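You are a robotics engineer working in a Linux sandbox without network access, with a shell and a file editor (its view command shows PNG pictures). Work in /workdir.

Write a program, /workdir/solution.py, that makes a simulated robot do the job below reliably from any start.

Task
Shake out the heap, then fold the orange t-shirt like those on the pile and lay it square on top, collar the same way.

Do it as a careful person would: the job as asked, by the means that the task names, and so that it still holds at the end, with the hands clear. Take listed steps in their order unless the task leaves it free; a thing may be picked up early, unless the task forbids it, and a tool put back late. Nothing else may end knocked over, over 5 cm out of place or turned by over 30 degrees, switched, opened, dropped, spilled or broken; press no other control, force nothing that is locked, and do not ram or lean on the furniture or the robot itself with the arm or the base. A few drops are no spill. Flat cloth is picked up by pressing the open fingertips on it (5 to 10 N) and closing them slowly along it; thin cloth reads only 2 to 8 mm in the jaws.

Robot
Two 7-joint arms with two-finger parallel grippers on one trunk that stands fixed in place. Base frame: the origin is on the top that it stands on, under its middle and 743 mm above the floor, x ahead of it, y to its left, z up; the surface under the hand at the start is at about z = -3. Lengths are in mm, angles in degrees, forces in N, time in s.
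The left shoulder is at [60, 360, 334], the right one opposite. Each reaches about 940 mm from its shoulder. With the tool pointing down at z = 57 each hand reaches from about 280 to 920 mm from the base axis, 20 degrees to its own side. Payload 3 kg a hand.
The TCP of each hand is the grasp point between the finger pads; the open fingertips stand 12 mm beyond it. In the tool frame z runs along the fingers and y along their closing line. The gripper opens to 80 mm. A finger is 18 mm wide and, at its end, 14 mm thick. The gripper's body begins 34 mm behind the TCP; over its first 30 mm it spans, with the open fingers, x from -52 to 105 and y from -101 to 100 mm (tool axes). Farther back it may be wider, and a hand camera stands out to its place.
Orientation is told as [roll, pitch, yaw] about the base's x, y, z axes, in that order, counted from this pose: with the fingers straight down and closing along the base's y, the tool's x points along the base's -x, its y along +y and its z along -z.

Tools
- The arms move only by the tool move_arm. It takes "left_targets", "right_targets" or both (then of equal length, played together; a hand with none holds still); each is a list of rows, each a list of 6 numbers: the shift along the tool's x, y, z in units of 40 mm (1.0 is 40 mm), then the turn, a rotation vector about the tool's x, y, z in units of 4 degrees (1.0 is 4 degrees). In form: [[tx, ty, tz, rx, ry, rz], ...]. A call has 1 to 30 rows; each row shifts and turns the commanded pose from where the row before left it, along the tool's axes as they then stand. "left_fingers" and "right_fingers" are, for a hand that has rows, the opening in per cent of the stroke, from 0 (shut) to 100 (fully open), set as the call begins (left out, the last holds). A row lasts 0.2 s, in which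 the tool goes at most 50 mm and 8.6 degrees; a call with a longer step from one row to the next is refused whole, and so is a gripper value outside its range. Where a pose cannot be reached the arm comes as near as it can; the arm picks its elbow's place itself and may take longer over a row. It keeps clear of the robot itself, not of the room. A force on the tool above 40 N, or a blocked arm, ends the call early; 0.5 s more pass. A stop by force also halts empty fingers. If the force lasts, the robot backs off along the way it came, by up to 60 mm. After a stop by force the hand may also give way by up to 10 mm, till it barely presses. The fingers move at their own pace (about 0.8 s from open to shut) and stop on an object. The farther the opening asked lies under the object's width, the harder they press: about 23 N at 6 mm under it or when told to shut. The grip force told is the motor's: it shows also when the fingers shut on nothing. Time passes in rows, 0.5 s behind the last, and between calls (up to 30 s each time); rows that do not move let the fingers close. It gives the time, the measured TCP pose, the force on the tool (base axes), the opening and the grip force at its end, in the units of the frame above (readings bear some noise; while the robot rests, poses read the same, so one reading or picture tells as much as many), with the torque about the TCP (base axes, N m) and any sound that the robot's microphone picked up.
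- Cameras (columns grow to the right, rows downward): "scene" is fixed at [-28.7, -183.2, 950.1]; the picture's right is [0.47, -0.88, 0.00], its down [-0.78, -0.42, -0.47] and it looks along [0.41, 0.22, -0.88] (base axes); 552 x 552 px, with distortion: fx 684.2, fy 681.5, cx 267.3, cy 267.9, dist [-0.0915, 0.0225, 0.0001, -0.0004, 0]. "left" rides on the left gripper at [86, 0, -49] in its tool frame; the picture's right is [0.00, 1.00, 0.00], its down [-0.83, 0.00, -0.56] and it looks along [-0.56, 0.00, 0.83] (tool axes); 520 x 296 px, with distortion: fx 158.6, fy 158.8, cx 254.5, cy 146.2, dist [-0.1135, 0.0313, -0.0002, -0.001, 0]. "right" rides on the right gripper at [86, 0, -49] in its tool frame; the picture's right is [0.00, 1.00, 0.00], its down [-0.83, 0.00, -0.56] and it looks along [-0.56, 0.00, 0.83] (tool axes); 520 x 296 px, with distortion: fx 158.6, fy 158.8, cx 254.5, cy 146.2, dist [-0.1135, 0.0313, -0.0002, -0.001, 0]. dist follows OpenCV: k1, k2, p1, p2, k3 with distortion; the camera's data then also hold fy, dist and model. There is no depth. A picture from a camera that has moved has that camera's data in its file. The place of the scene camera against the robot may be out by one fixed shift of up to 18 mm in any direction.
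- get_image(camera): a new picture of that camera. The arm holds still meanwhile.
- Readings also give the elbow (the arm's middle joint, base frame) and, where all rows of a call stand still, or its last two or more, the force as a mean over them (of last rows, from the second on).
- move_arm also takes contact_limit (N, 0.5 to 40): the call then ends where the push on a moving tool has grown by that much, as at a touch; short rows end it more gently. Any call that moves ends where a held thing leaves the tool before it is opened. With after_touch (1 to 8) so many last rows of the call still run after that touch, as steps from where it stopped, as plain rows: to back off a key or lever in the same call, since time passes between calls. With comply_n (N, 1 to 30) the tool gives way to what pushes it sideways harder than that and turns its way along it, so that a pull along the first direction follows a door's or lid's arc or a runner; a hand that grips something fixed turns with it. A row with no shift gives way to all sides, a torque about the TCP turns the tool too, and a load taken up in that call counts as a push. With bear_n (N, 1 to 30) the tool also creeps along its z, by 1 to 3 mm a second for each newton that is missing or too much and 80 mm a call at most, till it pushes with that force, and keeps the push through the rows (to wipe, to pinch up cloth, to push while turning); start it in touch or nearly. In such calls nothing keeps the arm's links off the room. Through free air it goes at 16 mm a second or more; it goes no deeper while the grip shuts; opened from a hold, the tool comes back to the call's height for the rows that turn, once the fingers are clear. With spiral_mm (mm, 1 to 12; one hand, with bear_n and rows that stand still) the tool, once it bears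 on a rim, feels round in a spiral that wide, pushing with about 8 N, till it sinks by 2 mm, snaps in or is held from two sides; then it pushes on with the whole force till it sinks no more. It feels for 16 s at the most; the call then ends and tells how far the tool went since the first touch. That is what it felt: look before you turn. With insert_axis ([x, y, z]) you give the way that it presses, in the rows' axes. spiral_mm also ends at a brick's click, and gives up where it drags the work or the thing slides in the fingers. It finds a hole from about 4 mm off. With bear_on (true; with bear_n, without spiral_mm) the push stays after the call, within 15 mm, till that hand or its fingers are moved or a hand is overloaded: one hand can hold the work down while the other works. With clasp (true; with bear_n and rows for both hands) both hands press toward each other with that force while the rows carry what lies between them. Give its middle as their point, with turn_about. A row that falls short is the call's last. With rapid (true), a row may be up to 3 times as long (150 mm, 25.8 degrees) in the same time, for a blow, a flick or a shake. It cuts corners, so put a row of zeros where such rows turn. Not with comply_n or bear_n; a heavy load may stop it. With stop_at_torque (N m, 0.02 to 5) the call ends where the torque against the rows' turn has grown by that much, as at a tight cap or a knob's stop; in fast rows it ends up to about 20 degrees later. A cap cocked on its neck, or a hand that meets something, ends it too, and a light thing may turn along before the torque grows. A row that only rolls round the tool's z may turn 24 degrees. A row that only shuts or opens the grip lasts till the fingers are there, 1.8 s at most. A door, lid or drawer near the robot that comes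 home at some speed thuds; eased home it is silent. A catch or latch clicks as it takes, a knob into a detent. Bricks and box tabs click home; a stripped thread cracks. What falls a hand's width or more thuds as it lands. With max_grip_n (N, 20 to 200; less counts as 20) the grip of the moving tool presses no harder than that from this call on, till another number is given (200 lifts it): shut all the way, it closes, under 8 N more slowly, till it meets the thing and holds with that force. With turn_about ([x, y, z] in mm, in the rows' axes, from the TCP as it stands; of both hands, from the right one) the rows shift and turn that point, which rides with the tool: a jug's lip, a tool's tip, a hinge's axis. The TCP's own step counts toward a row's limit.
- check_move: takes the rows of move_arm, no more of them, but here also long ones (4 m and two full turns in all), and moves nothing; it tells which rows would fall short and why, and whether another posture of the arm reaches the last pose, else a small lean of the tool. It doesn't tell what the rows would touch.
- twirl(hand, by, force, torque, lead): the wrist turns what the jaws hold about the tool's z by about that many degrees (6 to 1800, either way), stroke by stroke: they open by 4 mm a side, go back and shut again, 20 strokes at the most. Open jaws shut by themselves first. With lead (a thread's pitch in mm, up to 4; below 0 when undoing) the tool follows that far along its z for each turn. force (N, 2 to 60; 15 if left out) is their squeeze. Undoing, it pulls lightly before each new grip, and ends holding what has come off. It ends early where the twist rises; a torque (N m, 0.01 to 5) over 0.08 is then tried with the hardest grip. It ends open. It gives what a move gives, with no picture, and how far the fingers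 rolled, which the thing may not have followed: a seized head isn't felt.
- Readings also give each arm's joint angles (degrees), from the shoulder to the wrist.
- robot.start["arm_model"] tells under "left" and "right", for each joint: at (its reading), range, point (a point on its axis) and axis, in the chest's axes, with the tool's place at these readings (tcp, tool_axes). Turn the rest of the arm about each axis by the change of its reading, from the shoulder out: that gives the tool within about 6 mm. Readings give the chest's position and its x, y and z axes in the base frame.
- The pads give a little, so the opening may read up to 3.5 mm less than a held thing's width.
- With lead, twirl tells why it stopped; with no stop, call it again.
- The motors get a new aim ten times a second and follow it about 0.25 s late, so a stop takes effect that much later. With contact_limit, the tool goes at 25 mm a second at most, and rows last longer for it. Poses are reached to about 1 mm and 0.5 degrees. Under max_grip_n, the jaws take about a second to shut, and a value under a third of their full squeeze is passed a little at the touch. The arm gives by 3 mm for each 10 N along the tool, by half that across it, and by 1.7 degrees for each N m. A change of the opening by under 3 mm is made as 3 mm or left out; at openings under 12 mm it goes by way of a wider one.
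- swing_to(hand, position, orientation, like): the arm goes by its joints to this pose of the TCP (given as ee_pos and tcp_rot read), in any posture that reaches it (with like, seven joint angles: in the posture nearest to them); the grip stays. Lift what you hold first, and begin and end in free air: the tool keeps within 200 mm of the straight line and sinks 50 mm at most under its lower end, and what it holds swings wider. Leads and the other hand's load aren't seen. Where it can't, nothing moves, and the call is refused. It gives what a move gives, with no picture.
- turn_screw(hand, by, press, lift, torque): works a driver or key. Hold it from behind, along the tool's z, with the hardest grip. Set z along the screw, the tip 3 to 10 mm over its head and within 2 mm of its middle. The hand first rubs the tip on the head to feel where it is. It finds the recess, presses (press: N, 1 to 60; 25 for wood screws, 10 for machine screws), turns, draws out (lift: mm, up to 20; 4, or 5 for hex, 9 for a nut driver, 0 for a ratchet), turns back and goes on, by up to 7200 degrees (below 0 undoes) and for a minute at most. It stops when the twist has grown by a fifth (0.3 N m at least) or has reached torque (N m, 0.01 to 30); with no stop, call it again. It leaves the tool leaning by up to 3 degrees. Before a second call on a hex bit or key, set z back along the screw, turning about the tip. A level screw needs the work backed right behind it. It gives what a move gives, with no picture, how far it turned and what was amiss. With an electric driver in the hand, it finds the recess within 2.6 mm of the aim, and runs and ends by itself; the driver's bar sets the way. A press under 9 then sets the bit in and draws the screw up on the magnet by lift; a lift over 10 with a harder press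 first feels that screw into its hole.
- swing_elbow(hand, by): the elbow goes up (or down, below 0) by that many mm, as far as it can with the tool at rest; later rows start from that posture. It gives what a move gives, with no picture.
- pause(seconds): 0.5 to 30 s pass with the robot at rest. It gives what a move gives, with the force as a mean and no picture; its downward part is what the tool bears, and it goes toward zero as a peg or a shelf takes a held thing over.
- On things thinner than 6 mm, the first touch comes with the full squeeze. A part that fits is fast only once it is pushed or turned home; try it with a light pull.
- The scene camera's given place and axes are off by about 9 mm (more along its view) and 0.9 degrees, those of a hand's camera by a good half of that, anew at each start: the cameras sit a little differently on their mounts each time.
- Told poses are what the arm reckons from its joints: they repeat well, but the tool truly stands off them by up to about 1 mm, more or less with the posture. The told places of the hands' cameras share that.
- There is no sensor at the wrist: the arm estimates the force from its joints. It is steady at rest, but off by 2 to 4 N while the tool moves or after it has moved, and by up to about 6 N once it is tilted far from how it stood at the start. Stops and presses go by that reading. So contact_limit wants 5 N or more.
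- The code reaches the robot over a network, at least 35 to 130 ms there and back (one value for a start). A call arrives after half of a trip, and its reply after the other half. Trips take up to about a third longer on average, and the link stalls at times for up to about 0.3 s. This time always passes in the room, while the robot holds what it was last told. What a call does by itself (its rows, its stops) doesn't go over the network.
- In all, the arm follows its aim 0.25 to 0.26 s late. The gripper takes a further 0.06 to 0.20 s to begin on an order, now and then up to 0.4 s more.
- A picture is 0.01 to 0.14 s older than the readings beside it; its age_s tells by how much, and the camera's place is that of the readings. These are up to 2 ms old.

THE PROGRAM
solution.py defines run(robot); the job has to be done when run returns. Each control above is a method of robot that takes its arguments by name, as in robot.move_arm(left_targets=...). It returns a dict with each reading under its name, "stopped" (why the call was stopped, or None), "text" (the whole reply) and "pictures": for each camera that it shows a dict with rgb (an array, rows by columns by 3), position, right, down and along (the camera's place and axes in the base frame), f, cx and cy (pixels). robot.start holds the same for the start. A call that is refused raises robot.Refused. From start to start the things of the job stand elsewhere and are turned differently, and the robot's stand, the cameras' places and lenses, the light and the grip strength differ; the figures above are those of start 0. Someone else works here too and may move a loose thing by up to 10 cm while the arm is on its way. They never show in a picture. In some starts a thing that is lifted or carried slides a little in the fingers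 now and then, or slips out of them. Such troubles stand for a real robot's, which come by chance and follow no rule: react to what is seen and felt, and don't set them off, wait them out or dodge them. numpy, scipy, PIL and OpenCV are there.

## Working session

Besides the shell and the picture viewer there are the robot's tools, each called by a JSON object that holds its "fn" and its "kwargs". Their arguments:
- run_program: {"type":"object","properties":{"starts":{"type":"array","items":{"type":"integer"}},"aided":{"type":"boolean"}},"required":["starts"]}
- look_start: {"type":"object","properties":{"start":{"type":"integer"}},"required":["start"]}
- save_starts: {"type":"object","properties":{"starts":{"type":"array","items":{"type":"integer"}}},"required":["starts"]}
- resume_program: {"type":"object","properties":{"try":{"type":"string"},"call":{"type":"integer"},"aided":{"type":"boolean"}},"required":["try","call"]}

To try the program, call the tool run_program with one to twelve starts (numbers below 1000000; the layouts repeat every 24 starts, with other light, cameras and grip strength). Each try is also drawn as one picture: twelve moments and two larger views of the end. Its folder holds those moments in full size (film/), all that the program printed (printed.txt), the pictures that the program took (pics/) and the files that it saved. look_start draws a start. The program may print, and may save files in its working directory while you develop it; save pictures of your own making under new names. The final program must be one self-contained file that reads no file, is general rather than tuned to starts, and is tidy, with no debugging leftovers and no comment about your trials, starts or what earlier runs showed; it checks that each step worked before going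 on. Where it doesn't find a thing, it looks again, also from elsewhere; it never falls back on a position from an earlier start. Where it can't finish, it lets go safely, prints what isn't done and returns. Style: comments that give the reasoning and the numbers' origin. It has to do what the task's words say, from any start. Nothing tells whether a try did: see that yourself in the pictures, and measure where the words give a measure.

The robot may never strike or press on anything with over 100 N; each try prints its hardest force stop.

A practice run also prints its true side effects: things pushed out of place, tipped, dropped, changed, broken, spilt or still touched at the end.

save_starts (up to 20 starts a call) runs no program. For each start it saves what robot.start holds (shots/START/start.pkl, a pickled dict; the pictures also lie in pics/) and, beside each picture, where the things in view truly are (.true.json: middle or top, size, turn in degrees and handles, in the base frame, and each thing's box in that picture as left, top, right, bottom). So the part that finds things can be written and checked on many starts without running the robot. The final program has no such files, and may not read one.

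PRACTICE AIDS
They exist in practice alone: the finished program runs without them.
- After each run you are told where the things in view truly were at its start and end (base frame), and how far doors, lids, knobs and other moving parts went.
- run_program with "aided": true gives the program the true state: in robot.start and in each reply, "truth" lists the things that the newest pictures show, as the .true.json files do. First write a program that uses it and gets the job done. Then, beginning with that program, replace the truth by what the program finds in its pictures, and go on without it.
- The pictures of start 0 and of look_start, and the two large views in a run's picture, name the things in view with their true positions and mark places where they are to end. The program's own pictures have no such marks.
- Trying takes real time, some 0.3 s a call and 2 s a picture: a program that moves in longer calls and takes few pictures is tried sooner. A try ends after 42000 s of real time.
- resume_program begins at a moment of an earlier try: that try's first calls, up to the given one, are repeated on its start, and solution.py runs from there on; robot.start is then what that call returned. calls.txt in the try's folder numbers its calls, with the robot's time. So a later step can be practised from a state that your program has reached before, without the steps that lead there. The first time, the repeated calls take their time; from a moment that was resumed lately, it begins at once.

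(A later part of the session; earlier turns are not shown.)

```bash
cd /workdir && bash dev/build.sh && python3 dev/t10.py; cat shots/0/pics/*scene.true.json 2>/dev/null | head -120 | tr -d ' \n' | cut -c1-2500; ls shots/0 shots/0/pics
```

```text
 0 [ 524. -566.] 30 foldedge 963 collar 949 side 942 1126
 1 [602. 194.] 150 foldedge 729 collar 671 side 665 848
 2 [454. 356.] 210 foldedge 872 collar 683 side 688 793
 3 [676. 156.] 140 foldedge 778 collar 707 side 713 884
 4 [590. 180.] 110 foldedge 692 collar 737 side 634 808
 5 [-206.  -64.] 320 foldedge 499 collar 446 side 404 588
 6 [584. 130.] 150 foldedge 689 collar 610 side 664 786
 7 [ 426. -484.] 70 foldedge 947 collar 785 side 787 923
 8 [398. 250.] 190 foldedge 710 collar 565 side 566 721
 9 [342. 276.] 200 foldedge 719 collar 561 side 563 708
10 [698. 130.] 120 foldedge 813 collar 742 side 705 889
11 [-178.  -64.] 290 foldedge 500 collar 508 side 354 511
12 [584. 212.] 150 foldedge 725 collar 675 side 669 852
13 [656. 102.] 140 foldedge 776 collar 654 side 693 831
14 [-320.  -42.] 310 foldedge 617 collar 494 side 458 642
15 [-262.  -38.] 330 foldedge 545 collar 421 side 449 597
16 [-164. -140.] 310 foldedge 433 collar 533 side 426 602
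17 [-192. -156.] 320 foldedge 473 collar 531 side 467 650
18 [-204. -142.] 330 foldedge 488 collar 498 side 480 662
19 [404. 360.] 150 foldedge 711 collar 729 side 704 888
20 [380. 246.] 170 foldedge 648 collar 576 side 572 753
21 [312. 404.] 210 foldedge 836 collar 669 side 672 805
22 [-186. -150.] 340 foldedge 504 collar 480 side 472 656
23 [ 326. -362.] 40 foldedge 736 collar 657 side 653 832
{"time_s":0.0,"things":[{"name":"oranget-shirt","centre":[198.0,-199.0,32.0],"corners":[[100.0,-129.0,1.0],[99.0,-266.0,-1.0],[294.0,-217.0,61.0],[258.0,-125.0,30.0]],"top_z":101.0,"own_corners":[[259.0,-222.0,-2.0],[189.0,-223.0,-2.0],[131.0,-122.0,1.0],[205.0,-155.0,-2.0]],"lies_open":0.17,"neck":[208.0,-169.0,65.0],"box":[273,370,424,544]},{"name":"foldedoranget-shirt","centre":[526.0,-571.0,28.0],"size":[215.0,244.0,21.0],"yaw":-57.0,"tilt":0,"foot_top_z":[18.0,38.0]},{"name":"foldedoranget-shirt","centre":[536.0,-570.0,7.0],"size":[215.0,244.0,21.0],"yaw":-59.0,"tilt":0,"foot_top_z":[-5.0,19.0]}]}
shots/0:
pics
start.pkl

shots/0/pics:
000_left.json
000_left.png
000_left.true.json
000_right.json
000_right.png
000_right.true.json
000_scene.json
000_scene.png
000_scene.true.json
```

View /workdir/view/a.jpg

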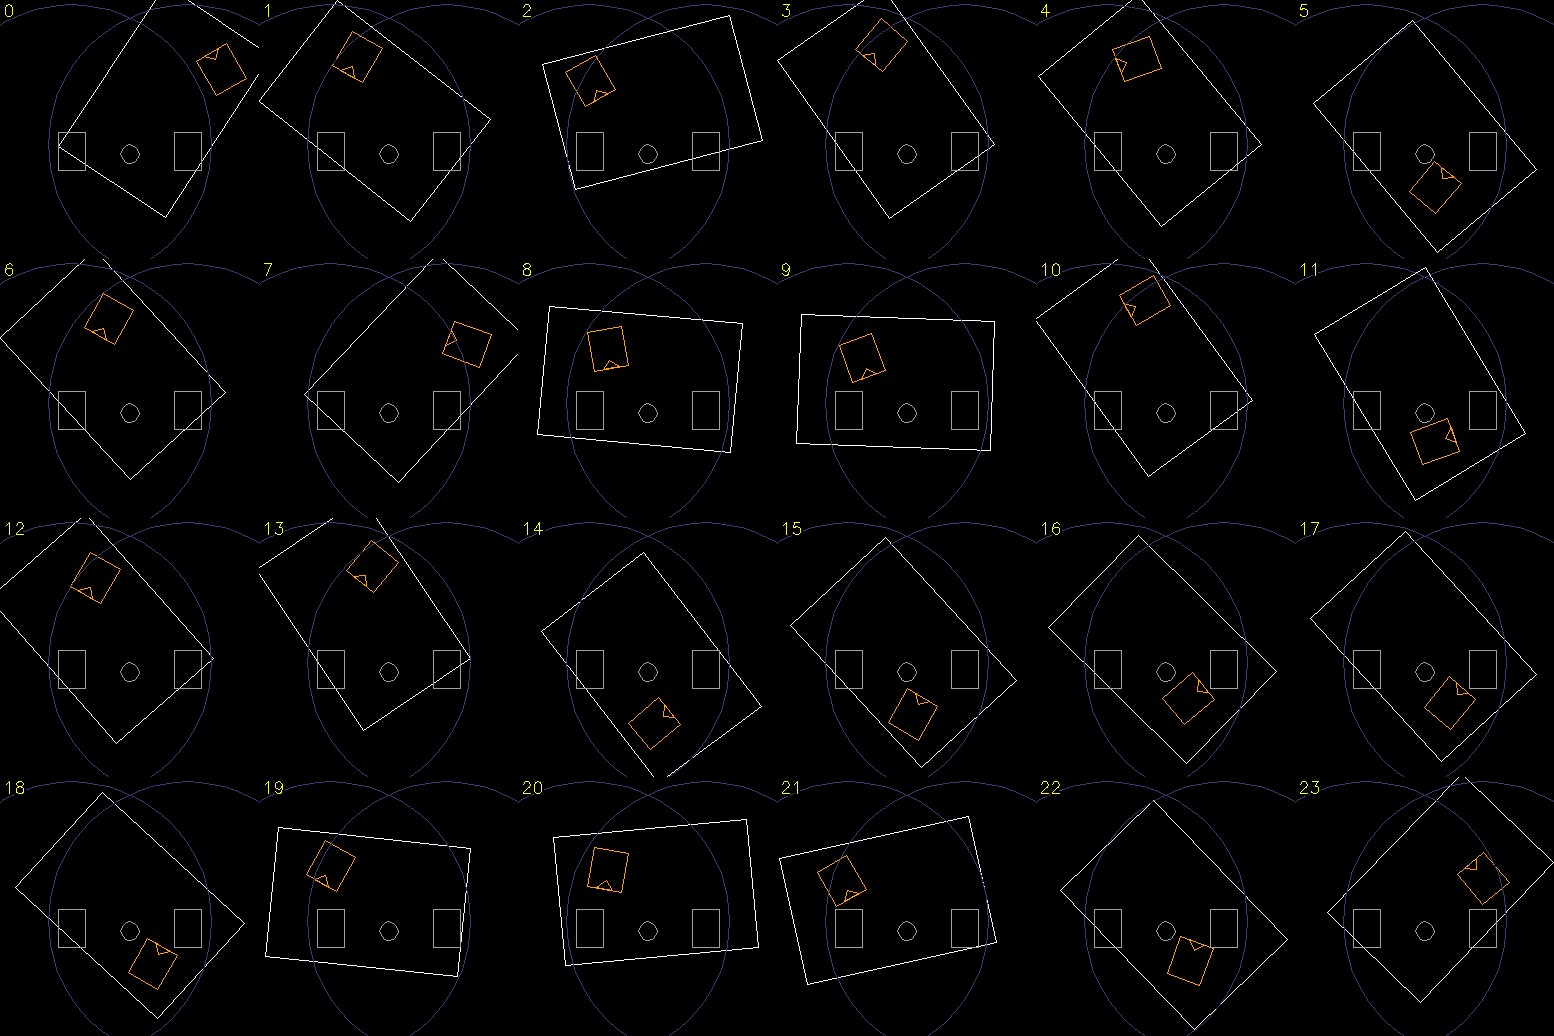

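View /workdir/start0/pics/000_scene.png

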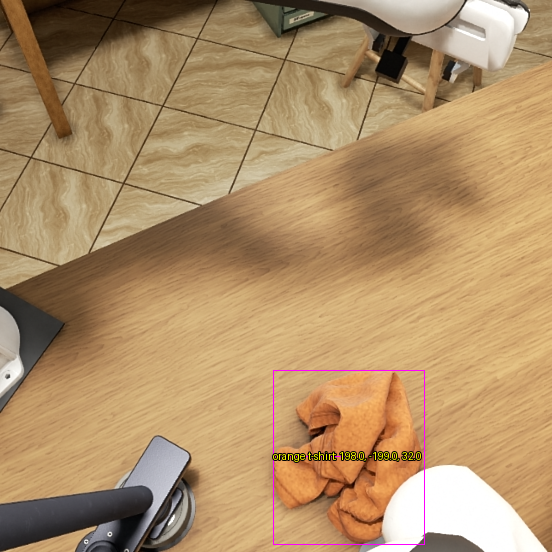

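```bash
cd /workdir && python3 dev/rows.py view/a.jpg 190 8 1 $(ls -d runs/011_* | head -6) && python3 dev/rows.py view/b.jpg 190 8 1 $(ls -d runs/011_* | tail -6); for d in runs/011_*; do echo -n "${d#runs/011_} "; grep -v "^w " $d/printed.txt | cut -c1-60 | tr '\n' '|' | cut -c1-260; echo; done
```

```text
start112 Trouble('the shirt would not lie flat')|

start137 the left hand fell short of its aim|the left hand fell short of its aim|Trouble('the shirt would not lie flat')|

start144 the left hand fell short of its aim|the left hand fell short of its aim|Trouble('the shirt would not lie flat')|

start177 the left hand fell short of its aim|Trouble('the shirt would not lie flat')|

start193 the left hand fell short of its aim|the left hand fell short of its aim|Trouble('the shirt would not lie flat')|

start2 the left hand fell short of its aim|Trouble('the left hand fell short of its aim')|

start239 flat at 144.1 0.91 1 50|

start253 Trouble('the shirt would not lie flat')|

start284 the left hand fell short of its aim|the left hand fell short of its aim|Trouble('the left hand fell short of its aim')|

start29 the left hand fell short of its aim|the left hand fell short of its aim|Trouble('the shirt would not lie flat')|

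start59 flat at 224.0 0.83 -1 50|Trouble("the arms can't make that fold")|

start87 Trouble('the shirt would not lie flat')|
```

View /workdir/view/a.jpg

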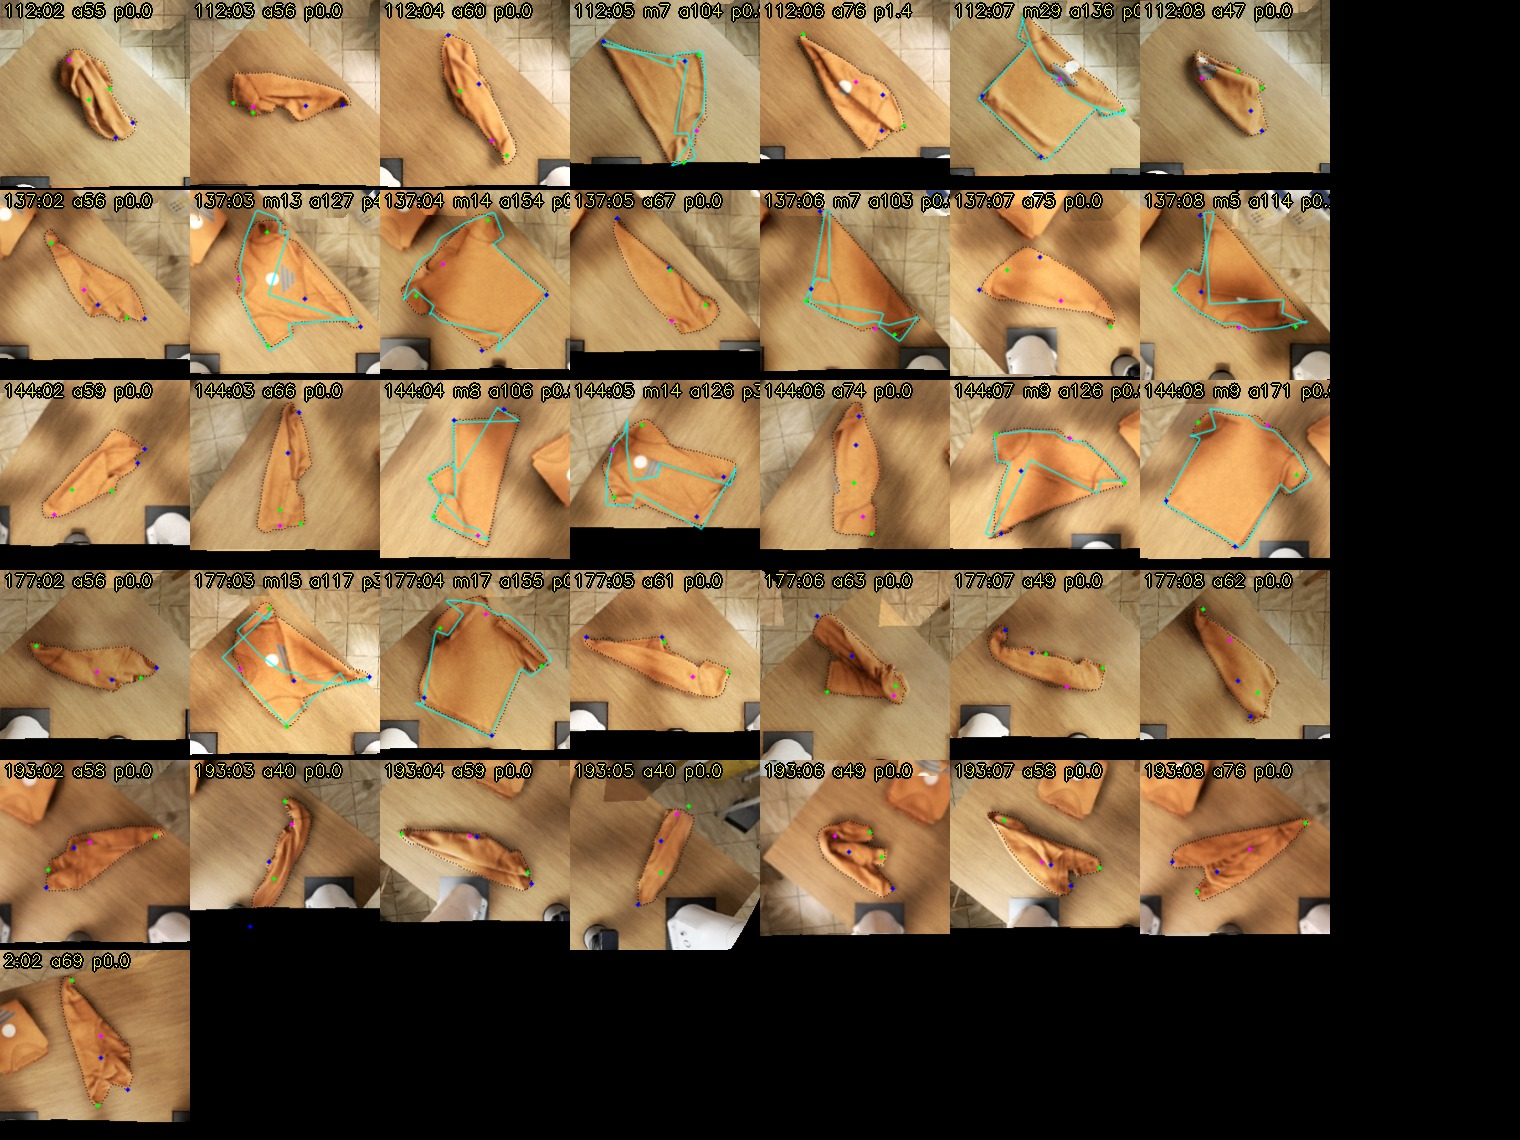

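View /workdir/view/b.jpg

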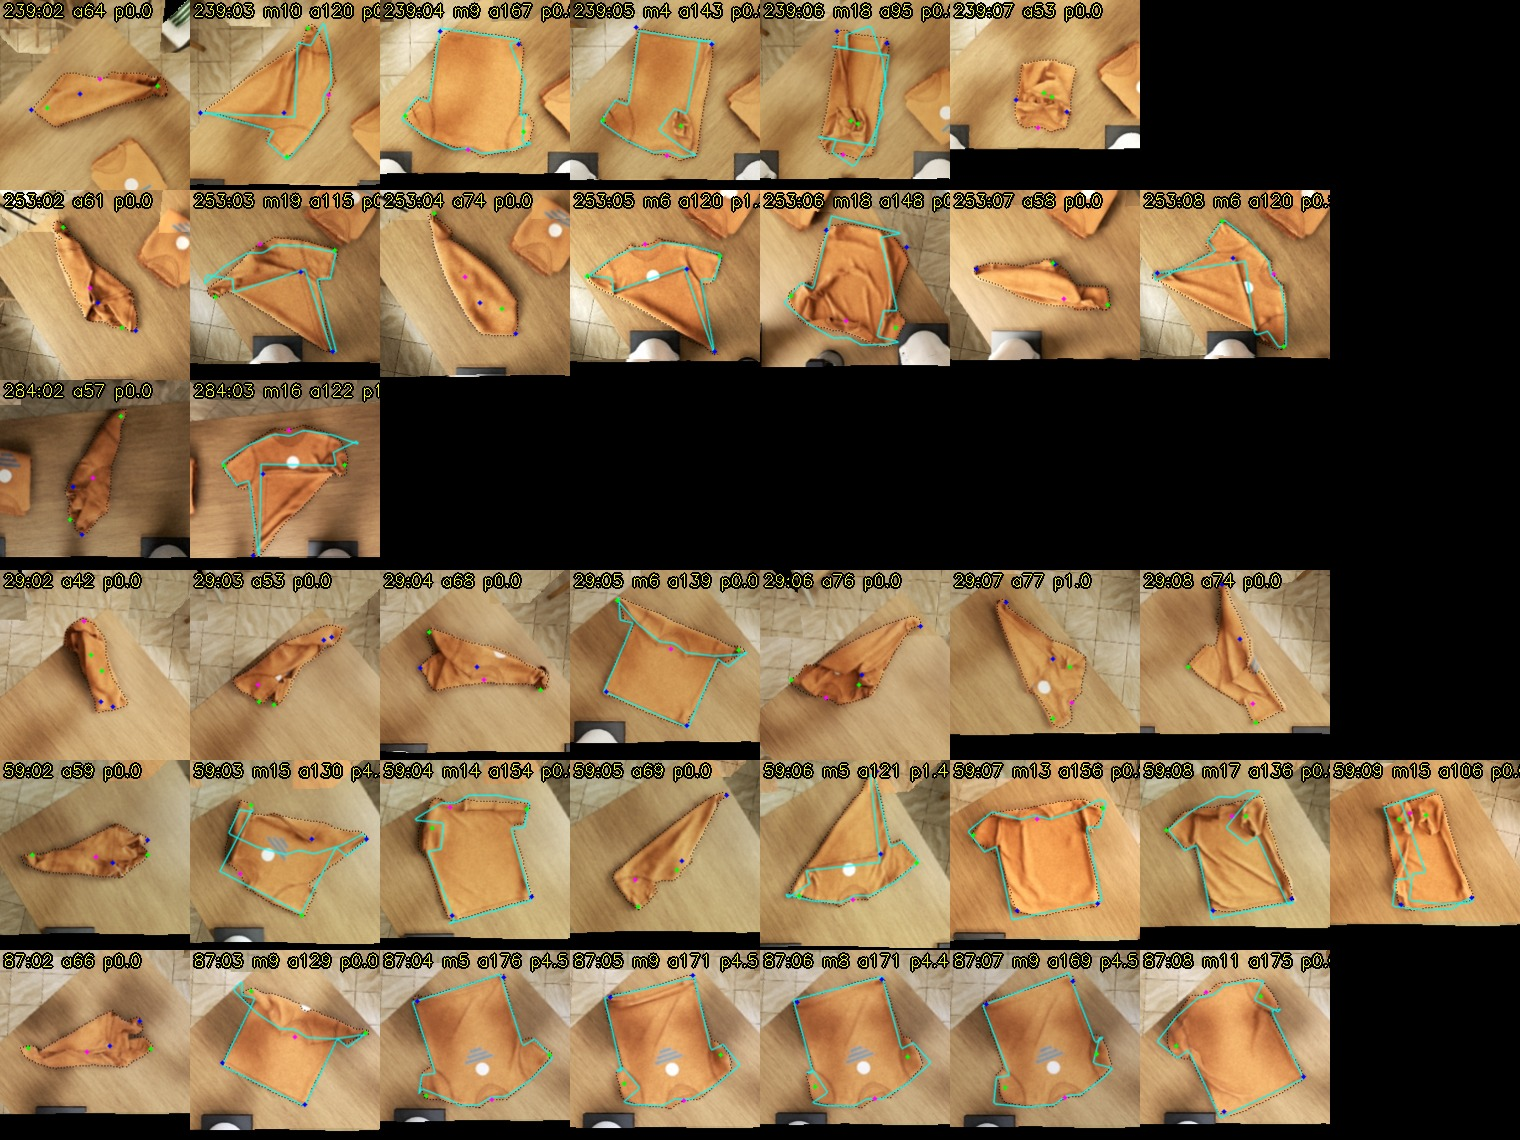

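```bash
cd /workdir && grep -n "" runs/011_start87/log.txt | sed -n 38,66p | cut -c1-110; cat > /tmp/q.py <<'E'
import sys; sys.path.insert(0,'/workdir/dev')
from show import *
log=print
exec(open('dev/lib1.py').read())
for f in ['026_start239/look01','026_start239/look02','027_start239/look02']:
    d=loadlook('runs/'+f+'.pkl'); c=find_cloth(d['V'],d['table'],d['z'],d['pile']); r=rect(c,12)
    if '01' in f: F=r
    print([F.to_local(edge_point(c,F.to_base((0,y)),s*F.x)).round() for s in(-1,1) for y in(-88,0,88)])
E
python3 /tmp/q.py; python3 dev/judge.py runs/026*/look0*.pkl | cut -c1-60; grep -h CHECK runs/011*/log.txt | cut -c1-250 | shuf -n 5 --random-source=dev/lay.pkl
```

```text
38:[1341s] t=86.6 shake_and_lay>release 6 40   l:[628.8, 354.3, 86.1, -104.8, 0.1, -0.1] F[-0.6, -1.0, 1.1] w3
39:[1345s] t=90.4 look>travel 16 80   l:[470.2, 277.7, 430.1, 0.2, 20.0, -0.2] F[0.6, -0.7, 2.4] w79.8 r:[471.
40:[1345s] t=91.2 look>stay 1 None   l:[470.2, 277.7, 430.2, 0.0, 20.1, -0.3] F[0.6, -0.6, 2.5] w79.8 r:[471.6
41:[1347s] LOOK 3 ([[194.0, 58.0, -8.0], [351.0, 373.0, -5.0], [626.0, 262.0, -2.0], [468.0, -172.0, 5.0]], [4
42:[1347s] LIE [476.6 114.3 333.9   3.9 104.7] 9.302376048169053 129357 False 113.61417906030026
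43:[1350s] PLANS 40 [22.9 22.8 22.8 19.9 19.4 18. ]
44:[1355s] t=98.6 get_ready>travel 18 None   l:[359.0, 351.8, 93.8, -116.6, -11.8, 0.2] F[0.7, 1.1, 2.3] w79.8
45:[1364s] t=100.4 shake_and_lay>pinch 5 40   l:[356.5, 350.3, 15.1, -115.9, -11.7, 0.2] F[1.3, 0.4, 2.5] w51.
46:[1405s] t=102.7 pinch>touch 18 None {'contact_limit': 6} stopped in row 8 (left hand): the force on the too
47:[1430s] t=104.0 pinch>touch 12 None {'contact_limit': 6} stopped in row 4 (right hand): the force on the to
48:[1445s] t=104.8 shake_and_lay>pinch 1 None   l:[357.6, 351.1, 5.7, -115.9, -11.7, 0.3] F[-0.5, -0.3, 4.5] w
49:[1536s] t=108.4 pinch>stay 1 0 {'max_grip_n': 20}  l:[357.7, 350.7, 5.7, -115.7, -11.5, 0.2] F[1.1, 0.6, 6.
50:[1657s] t=113.0 shake_out>shake_and_lay 18 None   l:[103.3, 230.5, 480.2, -73.3, -0.4, -0.1] F[0.9, -1.6, 2
51:[1675s] t=113.9 shake_and_lay>stretch 1 None   l:[102.3, 234.3, 480.8, -73.0, 0.2, -0.3] F[1.0, -0.4, 0.6] 
52:[1693s] t=114.9 shake_and_lay>stretch 1 None   l:[100.1, 242.6, 479.6, -73.1, 0.1, 0.5] F[3.6, -4.9, 2.6] w
53:[1740s] t=117.1 shake_out>shake_and_lay 8 None   l:[100.8, 237.1, 480.7, -73.1, -0.1, -0.2] F[0.8, -2.5, 2.
54:[1845s] t=121.3 shake_out>shake_and_lay 18 None   l:[547.5, 370.5, 17.0, -73.4, 0.0, -0.2] F[-0.7, -2.2, 2.
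55:[1874s] t=123.1 shake_and_lay>release 6 40   l:[566.4, 377.8, 82.3, -72.9, -0.3, 0.1] F[-0.5, -0.8, 3.3] w3
56:[1877s] t=126.9 look>travel 16 80   l:[483.1, 292.3, 429.5, 0.1, 19.8, 0.6] F[0.5, 0.8, 1.6] w79.5 r:[484.2
57:[1878s] t=127.7 look>stay 1 None   l:[483.2, 292.5, 429.4, -0.1, 19.9, 0.6] F[0.4, 0.7, 1.6] w79.5 r:[484.5
58:[1880s] LOOK 4 ([[657.0, 35.0, 8.0], [567.0, 364.0, 15.0], [207.0, 330.0, -5.0], [361.0, -139.0, -1.0]], [1
59:[1880s] LIE [391.4 145.6 197.6 327.  231.3] 5.47793236277593 175851 True 24.702788649553696
60:[1883s] PLANS 40 [25.  25.  25.  24.9 18.6 18. ]
61:[1888s] t=134.4 get_ready>travel 16 None   l:[545.3, 358.6, 94.3, -72.2, -0.1, -0.2] F[-0.2, -1.0, 2.6] w79
62:[1902s] t=136.3 shake_and_lay>pinch 5 40   l:[545.9, 360.5, 15.1, -72.4, 0.0, 0.0] F[1.2, -0.4, 3.0] w48.3 
63:[1951s] t=138.9 pinch>touch 18 None {'contact_limit': 6} stopped in row 10 (right hand): the force on the t
64:[1977s] t=140.2 pinch>touch 12 None {'contact_limit': 6} stopped in row 3 (left hand): the force on the too
65:[1993s] t=141.0 shake_and_lay>pinch 1 None   l:[546.3, 360.4, 5.6, -72.4, 0.0, 0.3] F[1.2, 0.2, 7.4] w39.6 
66:[2078s] t=144.3 pinch>stay 1 0 {'max_grip_n': 20}  l:[546.6, 360.5, 6.0, -72.4, -0.1, 0.0] F[-0.2, 0.8, 8.9
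rect [586.68066217 -93.7954491   11.8215874  229.60331999 227.45810643]
[array([-115.,  -88.]), array([-118.,   -0.]), array([-118.,   88.]), array([107., -88.]), array([116.,   0.]), array([111.,  88.])]
026_start239/look01.pkl size 205x209 mid [364.  57.] turn -3
[28s] CHECK left hand would fall short: row 2, 3, 4 (row 2: the arm would meet the other arm; short by 154.0 mm and 0.0 degrees; another posture of the arm reaches the last pose) {'left': [[115.0, -136.0, 15.0, -218.0, -0.0, 0.0], [153.0, -165.0, 327
[51s] CHECK left hand would fall short: row 2, 3, 4, 5 (row 2: the arm would meet the other arm; short by 154.0 mm and 0.0 degrees; another posture of the arm reaches the last pose) {'left': [[115.0, -136.0, 15.0, -218.0, -0.0, 0.0], [153.0, -165.0, 
[2281s] CHECK left hand would fall short: row 8 (row 8: the arm would meet the robot's body; short by 25.0 mm and 0.0 degrees; another posture of the arm reaches the last pose) {'right': [[467.0, 234.0, 9.0, 101.0, 0.0, 0.0], [414.0, 205.0, 252.0, 10
[36s] CHECK left hand would fall short: row 1 (row 1: the arm would meet the robot's body; short by 30.0 mm and 0.0 degrees; another posture of the arm reaches the last pose) {'left': [[57.0, 74.0, 15.0, -101.0, 12.0, 0.0], [96.0, 101.0, 327.0, -101.
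[119s] CHECK left hand would fall short: row 2, 3, 4 (row 2: the arm would meet the other arm; short by 152.0 mm and 0.0 degrees; another posture of the arm reaches the last pose) {'left': [[115.0, -136.0, 15.0, -218.0, -0.0, 0.0], [153.0, -165.0, 32Traceback (most recent call last):
  File "/tmp/q.py", line 6, in <module>
    d=loadlook('runs/'+f+'.pkl'); c=find_cloth(d['V'],d['table'],d['z'],d['pile']); r=rect(c,12)
  File "/workdir/dev/show.py", line 6, in loadlook
    d=pickle.load(open(f,'rb')); V=[]
                  ~~~~^^^^^^^^
FileNotFoundError: [Errno 2] No such file or directory: 'runs/026_start239/look02.pkl'
```

```bash
cd /workdir; cat > /tmp/q.py <<'E'
import sys,pickle,glob; sys.path.insert(0,'/workdir/dev')
from geo import *; from tile import tile
for s in (0,1,2,5,11,14,16,17,18,22):
    d=pickle.load(open(f'shots/{s}/start.pkl','rb')); print(s,np.round(d['pictures']['scene']['position']),end='; ')
print()
for j in d['arm_model']['right'].items() if isinstance(d['arm_model']['right'],dict) else d['arm_model']['right']: print(j)
ims=[];lab=[]
for s in (5,11,14,15,16,17,18,22):
    P=survey(s)
    for k in (2,3):
        p=P[k]; uv,_=project(p,[-120,-80,60]); u,v=np.int32(uv); im=np.pad(p['rgb'],((99,99),(99,99),(0,0)))[v+99-45:v+99+55,u+99-65:u+99+65]
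        ims.append(cv2.resize(im[...,::-1],None,fx=3,fy=3,interpolation=cv2.INTER_CUBIC)); lab.append(s)
tile(ims,4,'view/a.jpg',lab)
E
python3 /tmp/q.py
```

```text
0 [ -29. -183.  950.]; 1 [ 569.   29. 1034.]; 2 [ 116. -274.  931.]; 5 [481.  72. 975.]; 11 [264. 208. 972.]; 14 [ -48.   26. 1028.]; 16 [466. 374. 998.]; 17 [ 87. 160. 988.]; 18 [ 338.  -15. 1000.]; 22 [ 378. -312. 1032.]; 
('at', [20.24, 20.92, 4.4, 94.39, -1.78, 64.71, 25.17])
('range', [[-164.0, 164.0], [-99.0, 99.0], [-164.0, 164.0], [6.0, 174.0], [-164.0, 164.0], [-33.0, 179.0], [-209.0, 119.0]])
('point', [[60.0, -360.0, 0.0], [60.0, -360.0, 0.0], [165.9, -321.0, 295.2], [235.8, -288.4, 265.8], [583.2, -128.5, 176.6], [583.2, -128.5, 176.6], [663.0, -91.2, 69.7]])
('axis', [[0.0, 0.0, 1.0], [-0.346, 0.9382, 0.0], [0.335, 0.1236, 0.9341], [-0.4122, 0.9107, 0.0274], [0.8191, 0.3836, -0.4265], [-0.4244, 0.9055, -0.0007], [0.001, -0.0003, -1.0]])
('slides', [False, False, False, False, False, False, False])
('tcp', [663.1, -91.2, -30.3])
('tool_axes', [[-1.0, 0.0009, -0.001], [0.0009, 1.0, -0.0003], [0.001, -0.0003, -1.0]])
```

View /workdir/view/a.jpg

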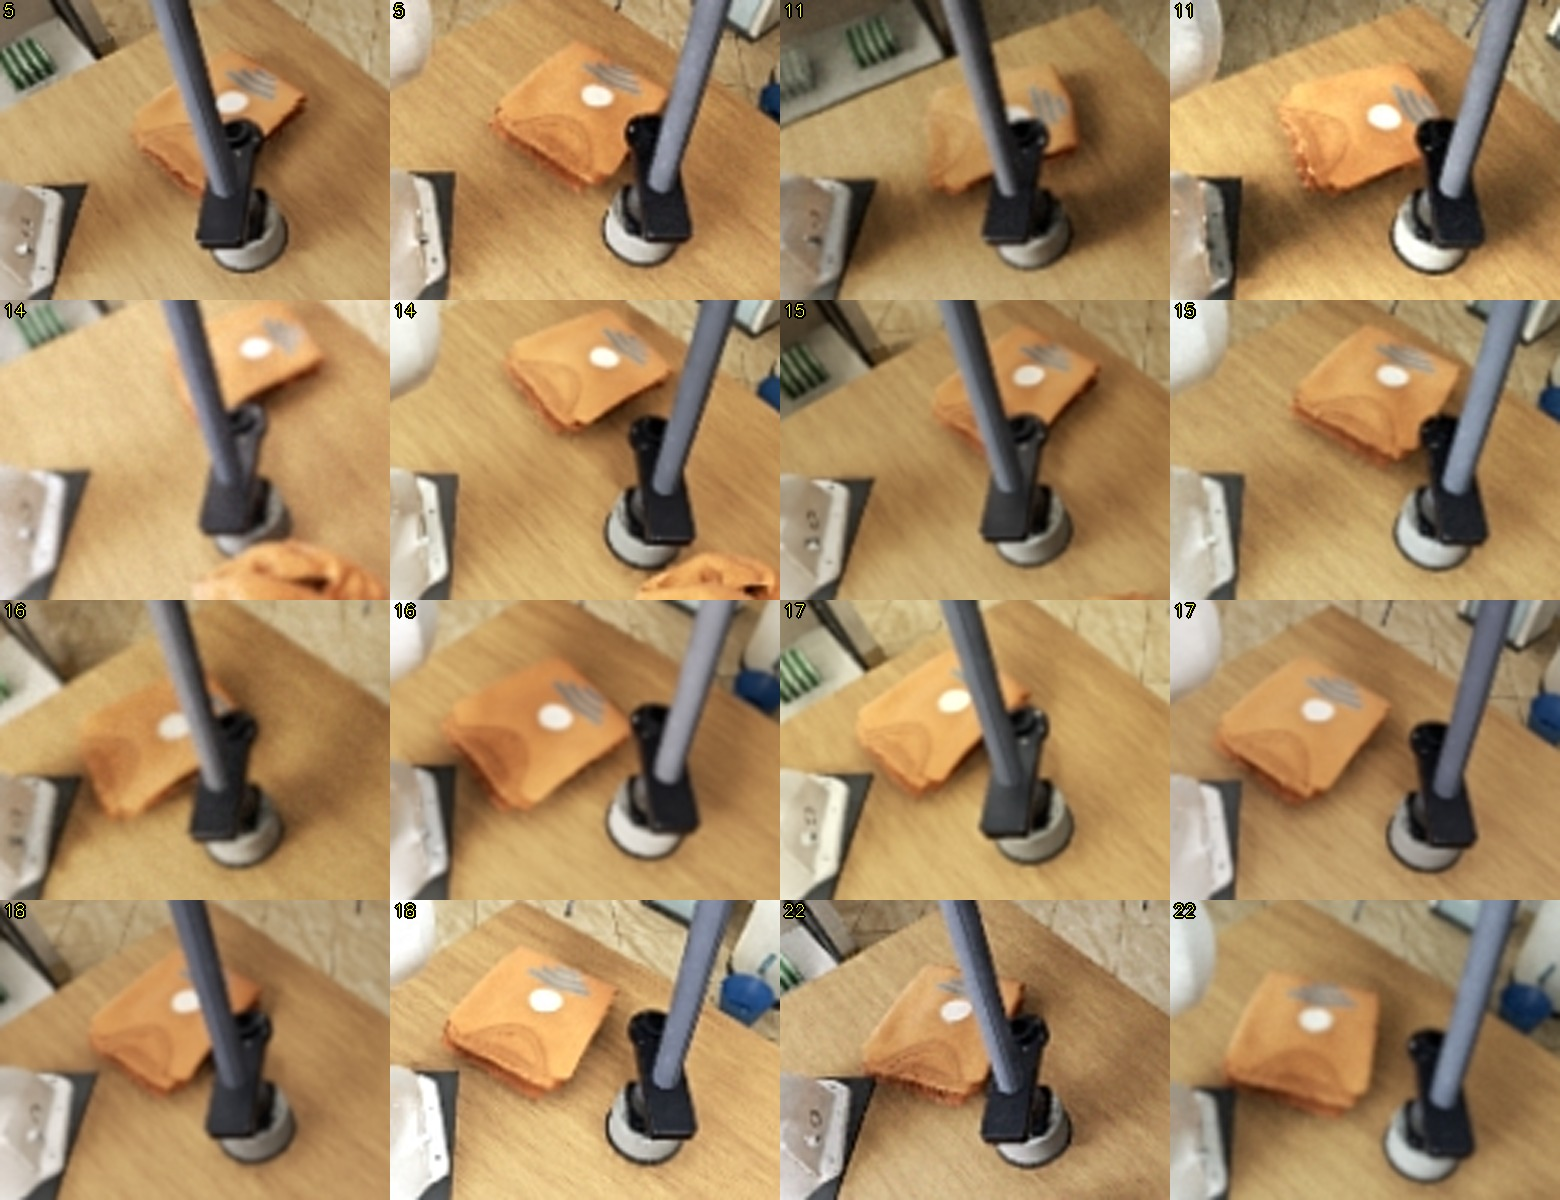

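```bash
cd /workdir && cat > dev/e13.py <<'E'
def run(robot):
    job=Job(robot); a=job.arms
    a.travel(PARKED); a.swing('right',pose((300,-750),400,0))
    for g in (pose((380,330),750,-135,-25),pose((480,100),700,-165,-15),pose((380,330),850,-135,-45)):
        if a.swing('left',g): job.picture('left')
    for z in range(450,900,50):
      for R,p in ((400,0),(520,0),(600,-45)):
        W=np.array([pose(SHOULDER['left'][:2]+R*heading(b),z,b,p) for b in np.arange(-50,-151,-10)])
        if a.swing('left',W[0]):
            t=robot.check_move(left_targets=a.rows('left',W[1:]))['text']; log('P',z,R,p,t[:150].replace('\n',' '))
E
bash dev/build.sh dev/hook.py dev/e13.py
```

```text
(no output)
```

{"fn": "run_program", "kwargs": {"starts": [17], "aided": true}}

```text
start 17: the program ran to its end; ended at 55 s after 53 calls; force stops 0; side effects: none; picture: runs/030_start17/film.png
truly, at the start (base frame, mm): orange t-shirt middle [299.0, 53.0, 30.0], its own corners (two of the hem, then the upper outer ends) [[261.0, 1.0, -4.0], [277.0, 68.0, -4.0], [389.0, 99.0, -2.0], [340.0, 36.0, -5.0]], the middle of its top edge [325.0, 36.0, 63.0], 17% lying open
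truly, at the end (base frame, mm): orange t-shirt middle [299.0, 53.0, 30.0], its own corners (two of the hem, then the upper outer ends) [[261.0, 1.0, -4.0], [277.0, 68.0, -4.0], [389.0, 99.0, -2.0], [340.0, 36.0, -5.0]], the middle of its top edge [325.0, 36.0, 63.0], 17% lying open
```

```bash
cd /workdir && grep " P \|SWING" runs/030*/log.txt | cut -c1-150; python3 dev/tile.py view/a.jpg 3 1 $(ls runs/030*/pics/*.png | tail -n +4)
```

```text
[8s] SWING left [ 480.  100.  700. -165.  -15.    0.] it found no way there; nothing moved
[8s] SWING left [ 380.  330.  850. -135.  -45.    0.] it found no way there; nothing moved
[12s] P 450 400 0 left hand would fall short: row 5, 6, 7, 8, 9, 10 (row 5: the arm would meet the robot's body; short by 35.0 mm and 5.0 degrees; ano
[13s] P 450 520 0 left hand would fall short: row 5, 6, 7, 8, 9, 10 (row 5: the arm would meet the robot's body; short by 11.0 mm and 1.0 degrees; ano
[16s] P 450 600 -45 left hand would fall short: row 4, 5, 6, 7, 8, 9, 10 (row 4: the arm would meet the other arm; short by 73.0 mm and 7.0 degrees; a
[18s] P 500 400 0 left hand would fall short: row 5, 6, 7, 8, 9, 10 (row 5: the arm would meet the robot's body; short by 26.0 mm and 4.0 degrees; ano
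[20s] P 500 520 0 left hand would fall short: row 6, 7, 8, 9, 10 (row 6: the arm would meet the robot's body; short by 91.0 mm and 10.0 degrees; anoth
[22s] P 500 600 -45 left hand would fall short: row 4, 5, 6, 7, 8, 9, 10 (row 4: the arm would meet the other arm; short by 46.0 mm and 4.0 degrees; a
[25s] P 550 400 0 left hand would fall short: row 5, 6, 7, 8, 9, 10 (row 5: the arm would meet the robot's body; short by 15.0 mm and 2.0 degrees; ano
[26s] P 550 520 0 left hand would fall short: row 5, 6, 7, 8, 9, 10 (row 5: the arm would meet the robot's body; short by 7.0 mm and 1.0 degrees; anot
[29s] P 550 600 -45 left hand would fall short: row 4, 5, 6, 7, 8, 9, 10 (row 4: the arm would meet the other arm; short by 62.0 mm and 6.0 degrees; a
[31s] P 600 400 0 left hand would fall short: row 6, 7, 8, 9, 10 (row 6: the arm would meet the robot's body; short by 73.0 mm and 10.0 degrees; anoth
[32s] P 600 520 0 left hand would fall short: row 6, 7, 8, 9, 10 (row 6: the arm would meet the robot's body; short by 82.0 mm and 9.0 degrees; anothe
[35s] P 600 600 -45 left hand would fall short: row 4, 5, 6, 7, 8, 9, 10 (row 4: the arm would meet the other arm; short by 64.0 mm and 6.0 degrees; a
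[37s] P 650 400 0 left hand would fall short: row 6, 7, 8, 9, 10 (row 6: the arm would meet the robot's body; short by 67.0 mm and 10.0 degrees; anoth
[39s] P 650 520 0 left hand would fall short: row 5, 6, 7, 8, 9, 10 (row 5: the arm would meet the robot's body; short by 10.0 mm and 1.0 degrees; ano
[41s] P 650 600 -45 left hand would fall short: row 3, 4, 5, 6, 7, 8, 9, 10 (row 3: the arm would meet the other arm; short by 22.0 mm and 2.0 degrees
[43s] P 700 400 0 left hand would fall short: row 5, 6, 7, 8, 9, 10 (row 5: the arm would meet the robot's body; short by 23.0 mm and 3.0 degrees; ano
[46s] P 700 520 0 left hand would fall short: row 5, 6, 7, 8, 9, 10 (row 5: the arm would meet the robot's body; short by 74.0 mm and 8.0 degrees; ano
[46s] SWING left [445.7 -99.6 700.  -50.  -45.    0. ] it found no way there; nothing moved
[47s] P 750 400 0 left hand would fall short: row 5, 6, 7, 8, 9, 10 (row 5: the arm would meet the robot's body; short by 23.0 mm and 3.0 degrees; ano
[48s] SWING left [394.2 -38.3 750.  -50.    0.    0. ] it found no way there; nothing moved
[48s] SWING left [445.7 -99.6 750.  -50.  -45.    0. ] it found no way there; nothing moved
[48s] SWING left [317.1  53.6 800.  -50.    0.    0. ] it found no way there; nothing moved
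[48s] SWING left [394.2 -38.3 800.  -50.    0.    0. ] it found no way there; nothing moved
[48s] SWING left [445.7 -99.6 800.  -50.  -45.    0. ] it found no way there; nothing moved
[48s] SWING left [317.1  53.6 850.  -50.    0.    0. ] it found no way there; nothing moved
[49s] SWING left [394.2 -38.3 850.  -50.    0.    0. ] it found no way there; nothing moved
[51s] P 850 600 -45 left hand would fall short: row 5, 6, 7, 8, 9, 10 (row 5: the arm would meet the robot's body; short by 70.0 mm and 6.0 degrees; a
```

View /workdir/view/a.jpg

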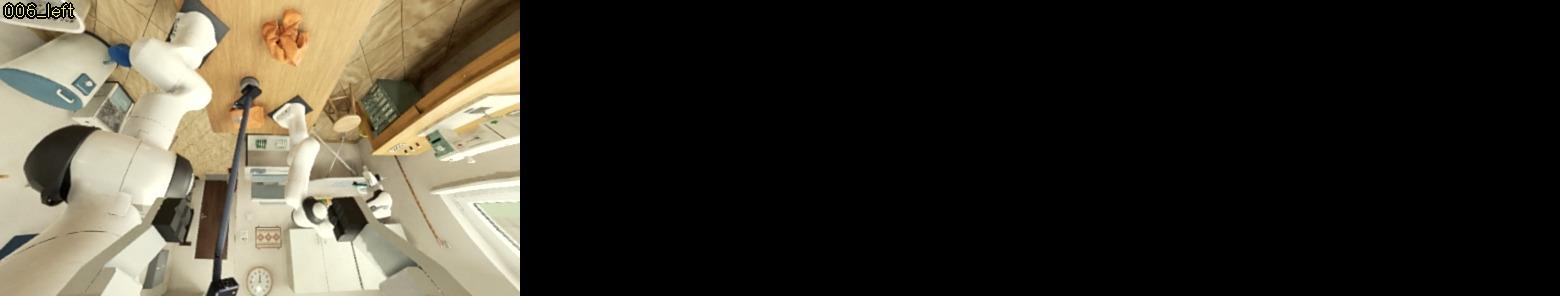

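```bash
cd /workdir; cat > dev/e13.py <<'E'
import re
def run(robot):
    job=Job(robot); a=job.arms
    to,ta,po,pa=pickle.load(open('/workdir/dev/lay.pkl','rb'))[startno()%24]; p=Frame(po,pa)
    a.travel(PARKED)
    H=hold(abreast(np.array([[400,-60],[200,-130],[40,-165],p.to_base((167,0))]),np.array([320,305,300,pa])+180.,176),np.array([340,380,400,330]),np.array([320,305,300,pa])+180.)
    W={h:unwound(h,H[:,k]) for k,h in enumerate(('right','left'))}
    log([margin({h:w[k:k+1] for h,w in W.items()}) for k in range(4)])
    a.travel({h:w[0] for h,w in W.items()}); a.stay(HANDS,0)
    try: a.follow(W,CALM)
    except Trouble as e: pass
    for h in HANDS: log('AT',h,a.pose(h),a.reading[h+'_joint angles'],a.reading[h+'_elbow'])
    x=np.arange(150,-131,-20.); z=np.maximum(54+(x+110),70)
    for by in (0,-40,-50,-60,-70):
        if by:
            try: a.reading=robot.swing_elbow(hand='left',by=by)
            except robot.Refused as e: log(e)
        out=[]
        for tilt in (0,20,40):
            w=hold(abreast(p.to_base(np.c_[x,0*x]),pa+180.+0*x,176),z,pa+180+0*x,tilt*np.minimum(np.arange(1,len(x)+1)/4,1))[:,1]
            t=robot.check_move(left_targets=a.rows('left',w))['text']; m=re.search(r'\(row (\d+): (.*?);',t)
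            out.append((x[int(m[1])-1],m[2][-12:]) if m else t[:20])
        log('P',by,a.reading['left_elbow'],a.reading['left_joint angles'],*['%s %s'%tuple(o) if len(o)==2 else o for o in out])
    a.swing('left',PARKED['left'])
E
bash dev/build.sh dev/hook.py dev/e13.py
```

```text
(no output)
```

{"fn": "run_program", "kwargs": {"starts": [18,22], "aided": true}}

```text
start 18: the program ran to its end; ended at 30 s after 26 calls; force stops 0; side effects: none; picture: runs/031_start18/film.png
truly, at the start (base frame, mm): orange t-shirt middle [296.0, 52.0, 31.0], its own corners (two of the hem, then the upper outer ends) [[289.0, -12.0, -3.0], [270.0, 54.0, -3.0], [352.0, 137.0, 0.0], [340.0, 58.0, -3.0]], the middle of its top edge [326.0, 51.0, 64.0], 17% lying open
truly, at the end (base frame, mm): orange t-shirt middle [296.0, 52.0, 31.0], its own corners (two of the hem, then the upper outer ends) [[289.0, -12.0, -3.0], [270.0, 54.0, -3.0], [352.0, 137.0, 0.0], [340.0, 58.0, -3.0]], the middle of its top edge [326.0, 51.0, 64.0], 17% lying open; folded orange t-shirt middle [-196.0, -147.0, 27.0], turned -121.0 degrees; folded orange t-shirt middle [-186.0, -156.0, 6.0], turned -124.0 degrees

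start 22: the program ran to its end; ended at 31 s after 26 calls; force stops 0; side effects: none; picture: runs/031_start22/film.png
truly, at the start (base frame, mm): orange t-shirt middle [214.0, 36.0, 31.0], its own corners (two of the hem, then the upper outer ends) [[211.0, -29.0, -3.0], [188.0, 37.0, -3.0], [266.0, 123.0, -1.0], [258.0, 44.0, -4.0]], the middle of its top edge [245.0, 36.0, 64.0], 17% lying open
truly, at the end (base frame, mm): orange t-shirt middle [214.0, 36.0, 31.0], its own corners (two of the hem, then the upper outer ends) [[211.0, -29.0, -3.0], [188.0, 37.0, -3.0], [266.0, 123.0, -1.0], [258.0, 44.0, -4.0]], the middle of its top edge [245.0, 36.0, 64.0], 17% lying open; folded orange t-shirt middle [-186.0, -156.0, 27.0], turned -104.0 degrees; folded orange t-shirt middle [-178.0, -165.0, 6.0], turned -107.0 degrees
```

```bash
cd /workdir && grep -hv "swing \|t=" runs/031*/log.txt | cut -c1-230
```

```text
[3s] [np.float64(93.90069580078125), np.float64(11.798324584960938), np.float64(20.713699340820312), np.float64(-25.934890747070312)]
[15s] AT left [   6.7 -144.9  343.5 -124.8   -9.3    0. ] [150.8, -19.2, -52.9, 131.6, -14.0, 52.6, -18.6] [141.9, 330.0, 649.1]
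[15s] AT right [-103.6 -300.8  331.7   59.8   -8.9   -0.1] [131.6, -88.2, 28.2, 170.5, 19.7, 94.5, 75.5] [239.1, -620.2, 416.9]
[16s] P 0 [141.9, 330.0, 649.1] [150.8, -19.2, -52.9, 131.6, -14.0, 52.6, -18.6] 150.0 robot's body 150.0 robot's body 150.0 robot's body
[18s] P -40 [184.0, 321.1, 634.2] [162.9, -26.4, -63.0, 130.9, -24.0, 55.1, -11.4] 150.0 robot's body 150.0 robot's body 150.0 robot's body
[20s] P -50 [184.0, 321.1, 634.2] [162.8, -26.4, -63.0, 130.9, -24.0, 55.1, -11.5] 150.0 robot's body 150.0 robot's body 150.0 robot's body
[22s] P -60 [184.0, 321.1, 634.2] [162.8, -26.4, -63.0, 130.9, -24.0, 55.1, -11.5] 150.0 robot's body 150.0 robot's body 150.0 robot's body
[23s] P -70 [184.0, 321.1, 634.2] [162.8, -26.4, -63.0, 130.9, -24.0, 55.1, -11.5] 150.0 robot's body 150.0 robot's body 150.0 robot's body
[3s] [np.float64(93.90069580078125), np.float64(11.798324584960938), np.float64(20.713699340820312), np.float64(-59.60710906982422)]
[16s] AT left [  14.4 -122.   338.5 -115.3   -9.     0.3] [140.9, -21.4, -43.8, 136.4, -15.8, 51.5, -8.3] [142.1, 353.0, 649.9]
[16s] AT right [ -54.1 -276.4  343.8   62.8   -9.     0.1] [135.3, -93.3, 13.8, 172.7, 5.3, 97.8, 72.8] [274.1, -599.0, 396.0]
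[17s] P 0 [142.1, 353.0, 649.9] [140.9, -21.4, -43.8, 136.4, -15.8, 51.5, -8.3] 150.0 robot's body 130.0 robot's body 70.0 robot's body
[19s] P -40 [225.1, 334.1, 614.8] [163.1, -35.0, -62.3, 134.9, -34.7, 58.2, 5.4] 150.0 robot's body 130.0 robot's body 70.0 robot's body
[21s] P -50 [223.9, 334.1, 614.9] [163.1, -35.0, -62.2, 134.9, -34.6, 58.2, 5.3] 150.0 robot's body 130.0 robot's body 70.0 robot's body
[22s] P -60 [223.9, 334.1, 614.9] [163.1, -35.0, -62.2, 134.9, -34.6, 58.2, 5.3] 150.0 robot's body 130.0 robot's body 70.0 robot's body
[24s] P -70 [223.9, 334.1, 614.9] [163.1, -35.0, -62.2, 134.9, -34.6, 58.2, 5.3] 150.0 robot's body 130.0 robot's body 70.0 robot's body
```

```bash
cd /workdir; cat > dev/e14.py <<'E'
def run(robot):
    job=Job(robot); a=job.arms; restore(job,'023_start239/look03.pkl'); real='runs' in os.getcwd()
    v=int(os.getcwd().split('/')[-1][:3])-32 if real else int(os.environ['V'])
    try:
        job.views=[View(job.picture(h),job.cameras[h]) for h in HANDS]; cloth=find_cloth(job.views,job.table,job.table_z,job.pile); dump(job)
        f=rect(cloth,12); bite,o=30,42; L=215; ys=(-88,88); g=Frame((400,110),0)
        if v==1: f=Frame(f.origin,f.angle+90); ys=(-70,92); g=Frame((400,110),130)
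        e=np.array([edge_point(cloth,f.to_base((0,y)),-f.x) for y in ys]); el=f.to_local(e)
        P=[f.to_base(el+(s,0)) for s in (bite-o/2,bite,.6*L,.7*L)]+[g.to_base(el+(s,0)) for s in (L+10,135,62,30,15)]
        z=np.array([8,30,.75*L,L+50,L+10,140,88,35,14]); an=np.array([f.angle]*4+[g.angle]*5)+180
        H=hold(np.array(P),job.table_z+12+z,an,np.array([-5,-5,0,0,0,0,0,-15,-15]))
        if v==0: H[5:,1,5]=-np.array([35,60,0,0])
        ways=job.get_ready([(margin_parked(x),x) for x in manned(H)])
        pinch2(job,ways,o,22,f.x*.5,'p')
        a.follow({h:x[1:5] for h,x in ways.items()},CALM); snap(job,HANDS,'hang')
        a.follow({h:x[5:7] for h,x in ways.items()},CALM)
        if v==0:
            h='left'; x=ways.pop(h); snap(job,['right'],'wide'); a.stay([h],36); snap(job,['right'],'wide'); a.follow({h:raised(x[6],100)+np.append(40*g.y,[0,0,0,0])},CALM); snap(job,['right'],'wide')
        a.follow({h:x[7:] for h,x in ways.items()},GENTLE); snap(job,ways,'wide')
        job.release(ways,-g.x,32); c=job.look(g.origin); r=rect(c,g.angle); log(g.to_local(r.origin))
    except Exception as e:
        log(traceback.format_exc()); print(repr(e))
E
bash dev/build.sh dev/hook.py dev/lib1.py dev/e14.py; for v in 0 1; do LOOK=023_start239/look03.pkl V=$v python3 dev/fake.py 239; done
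```

```text
239 0.6
239 0.6
```

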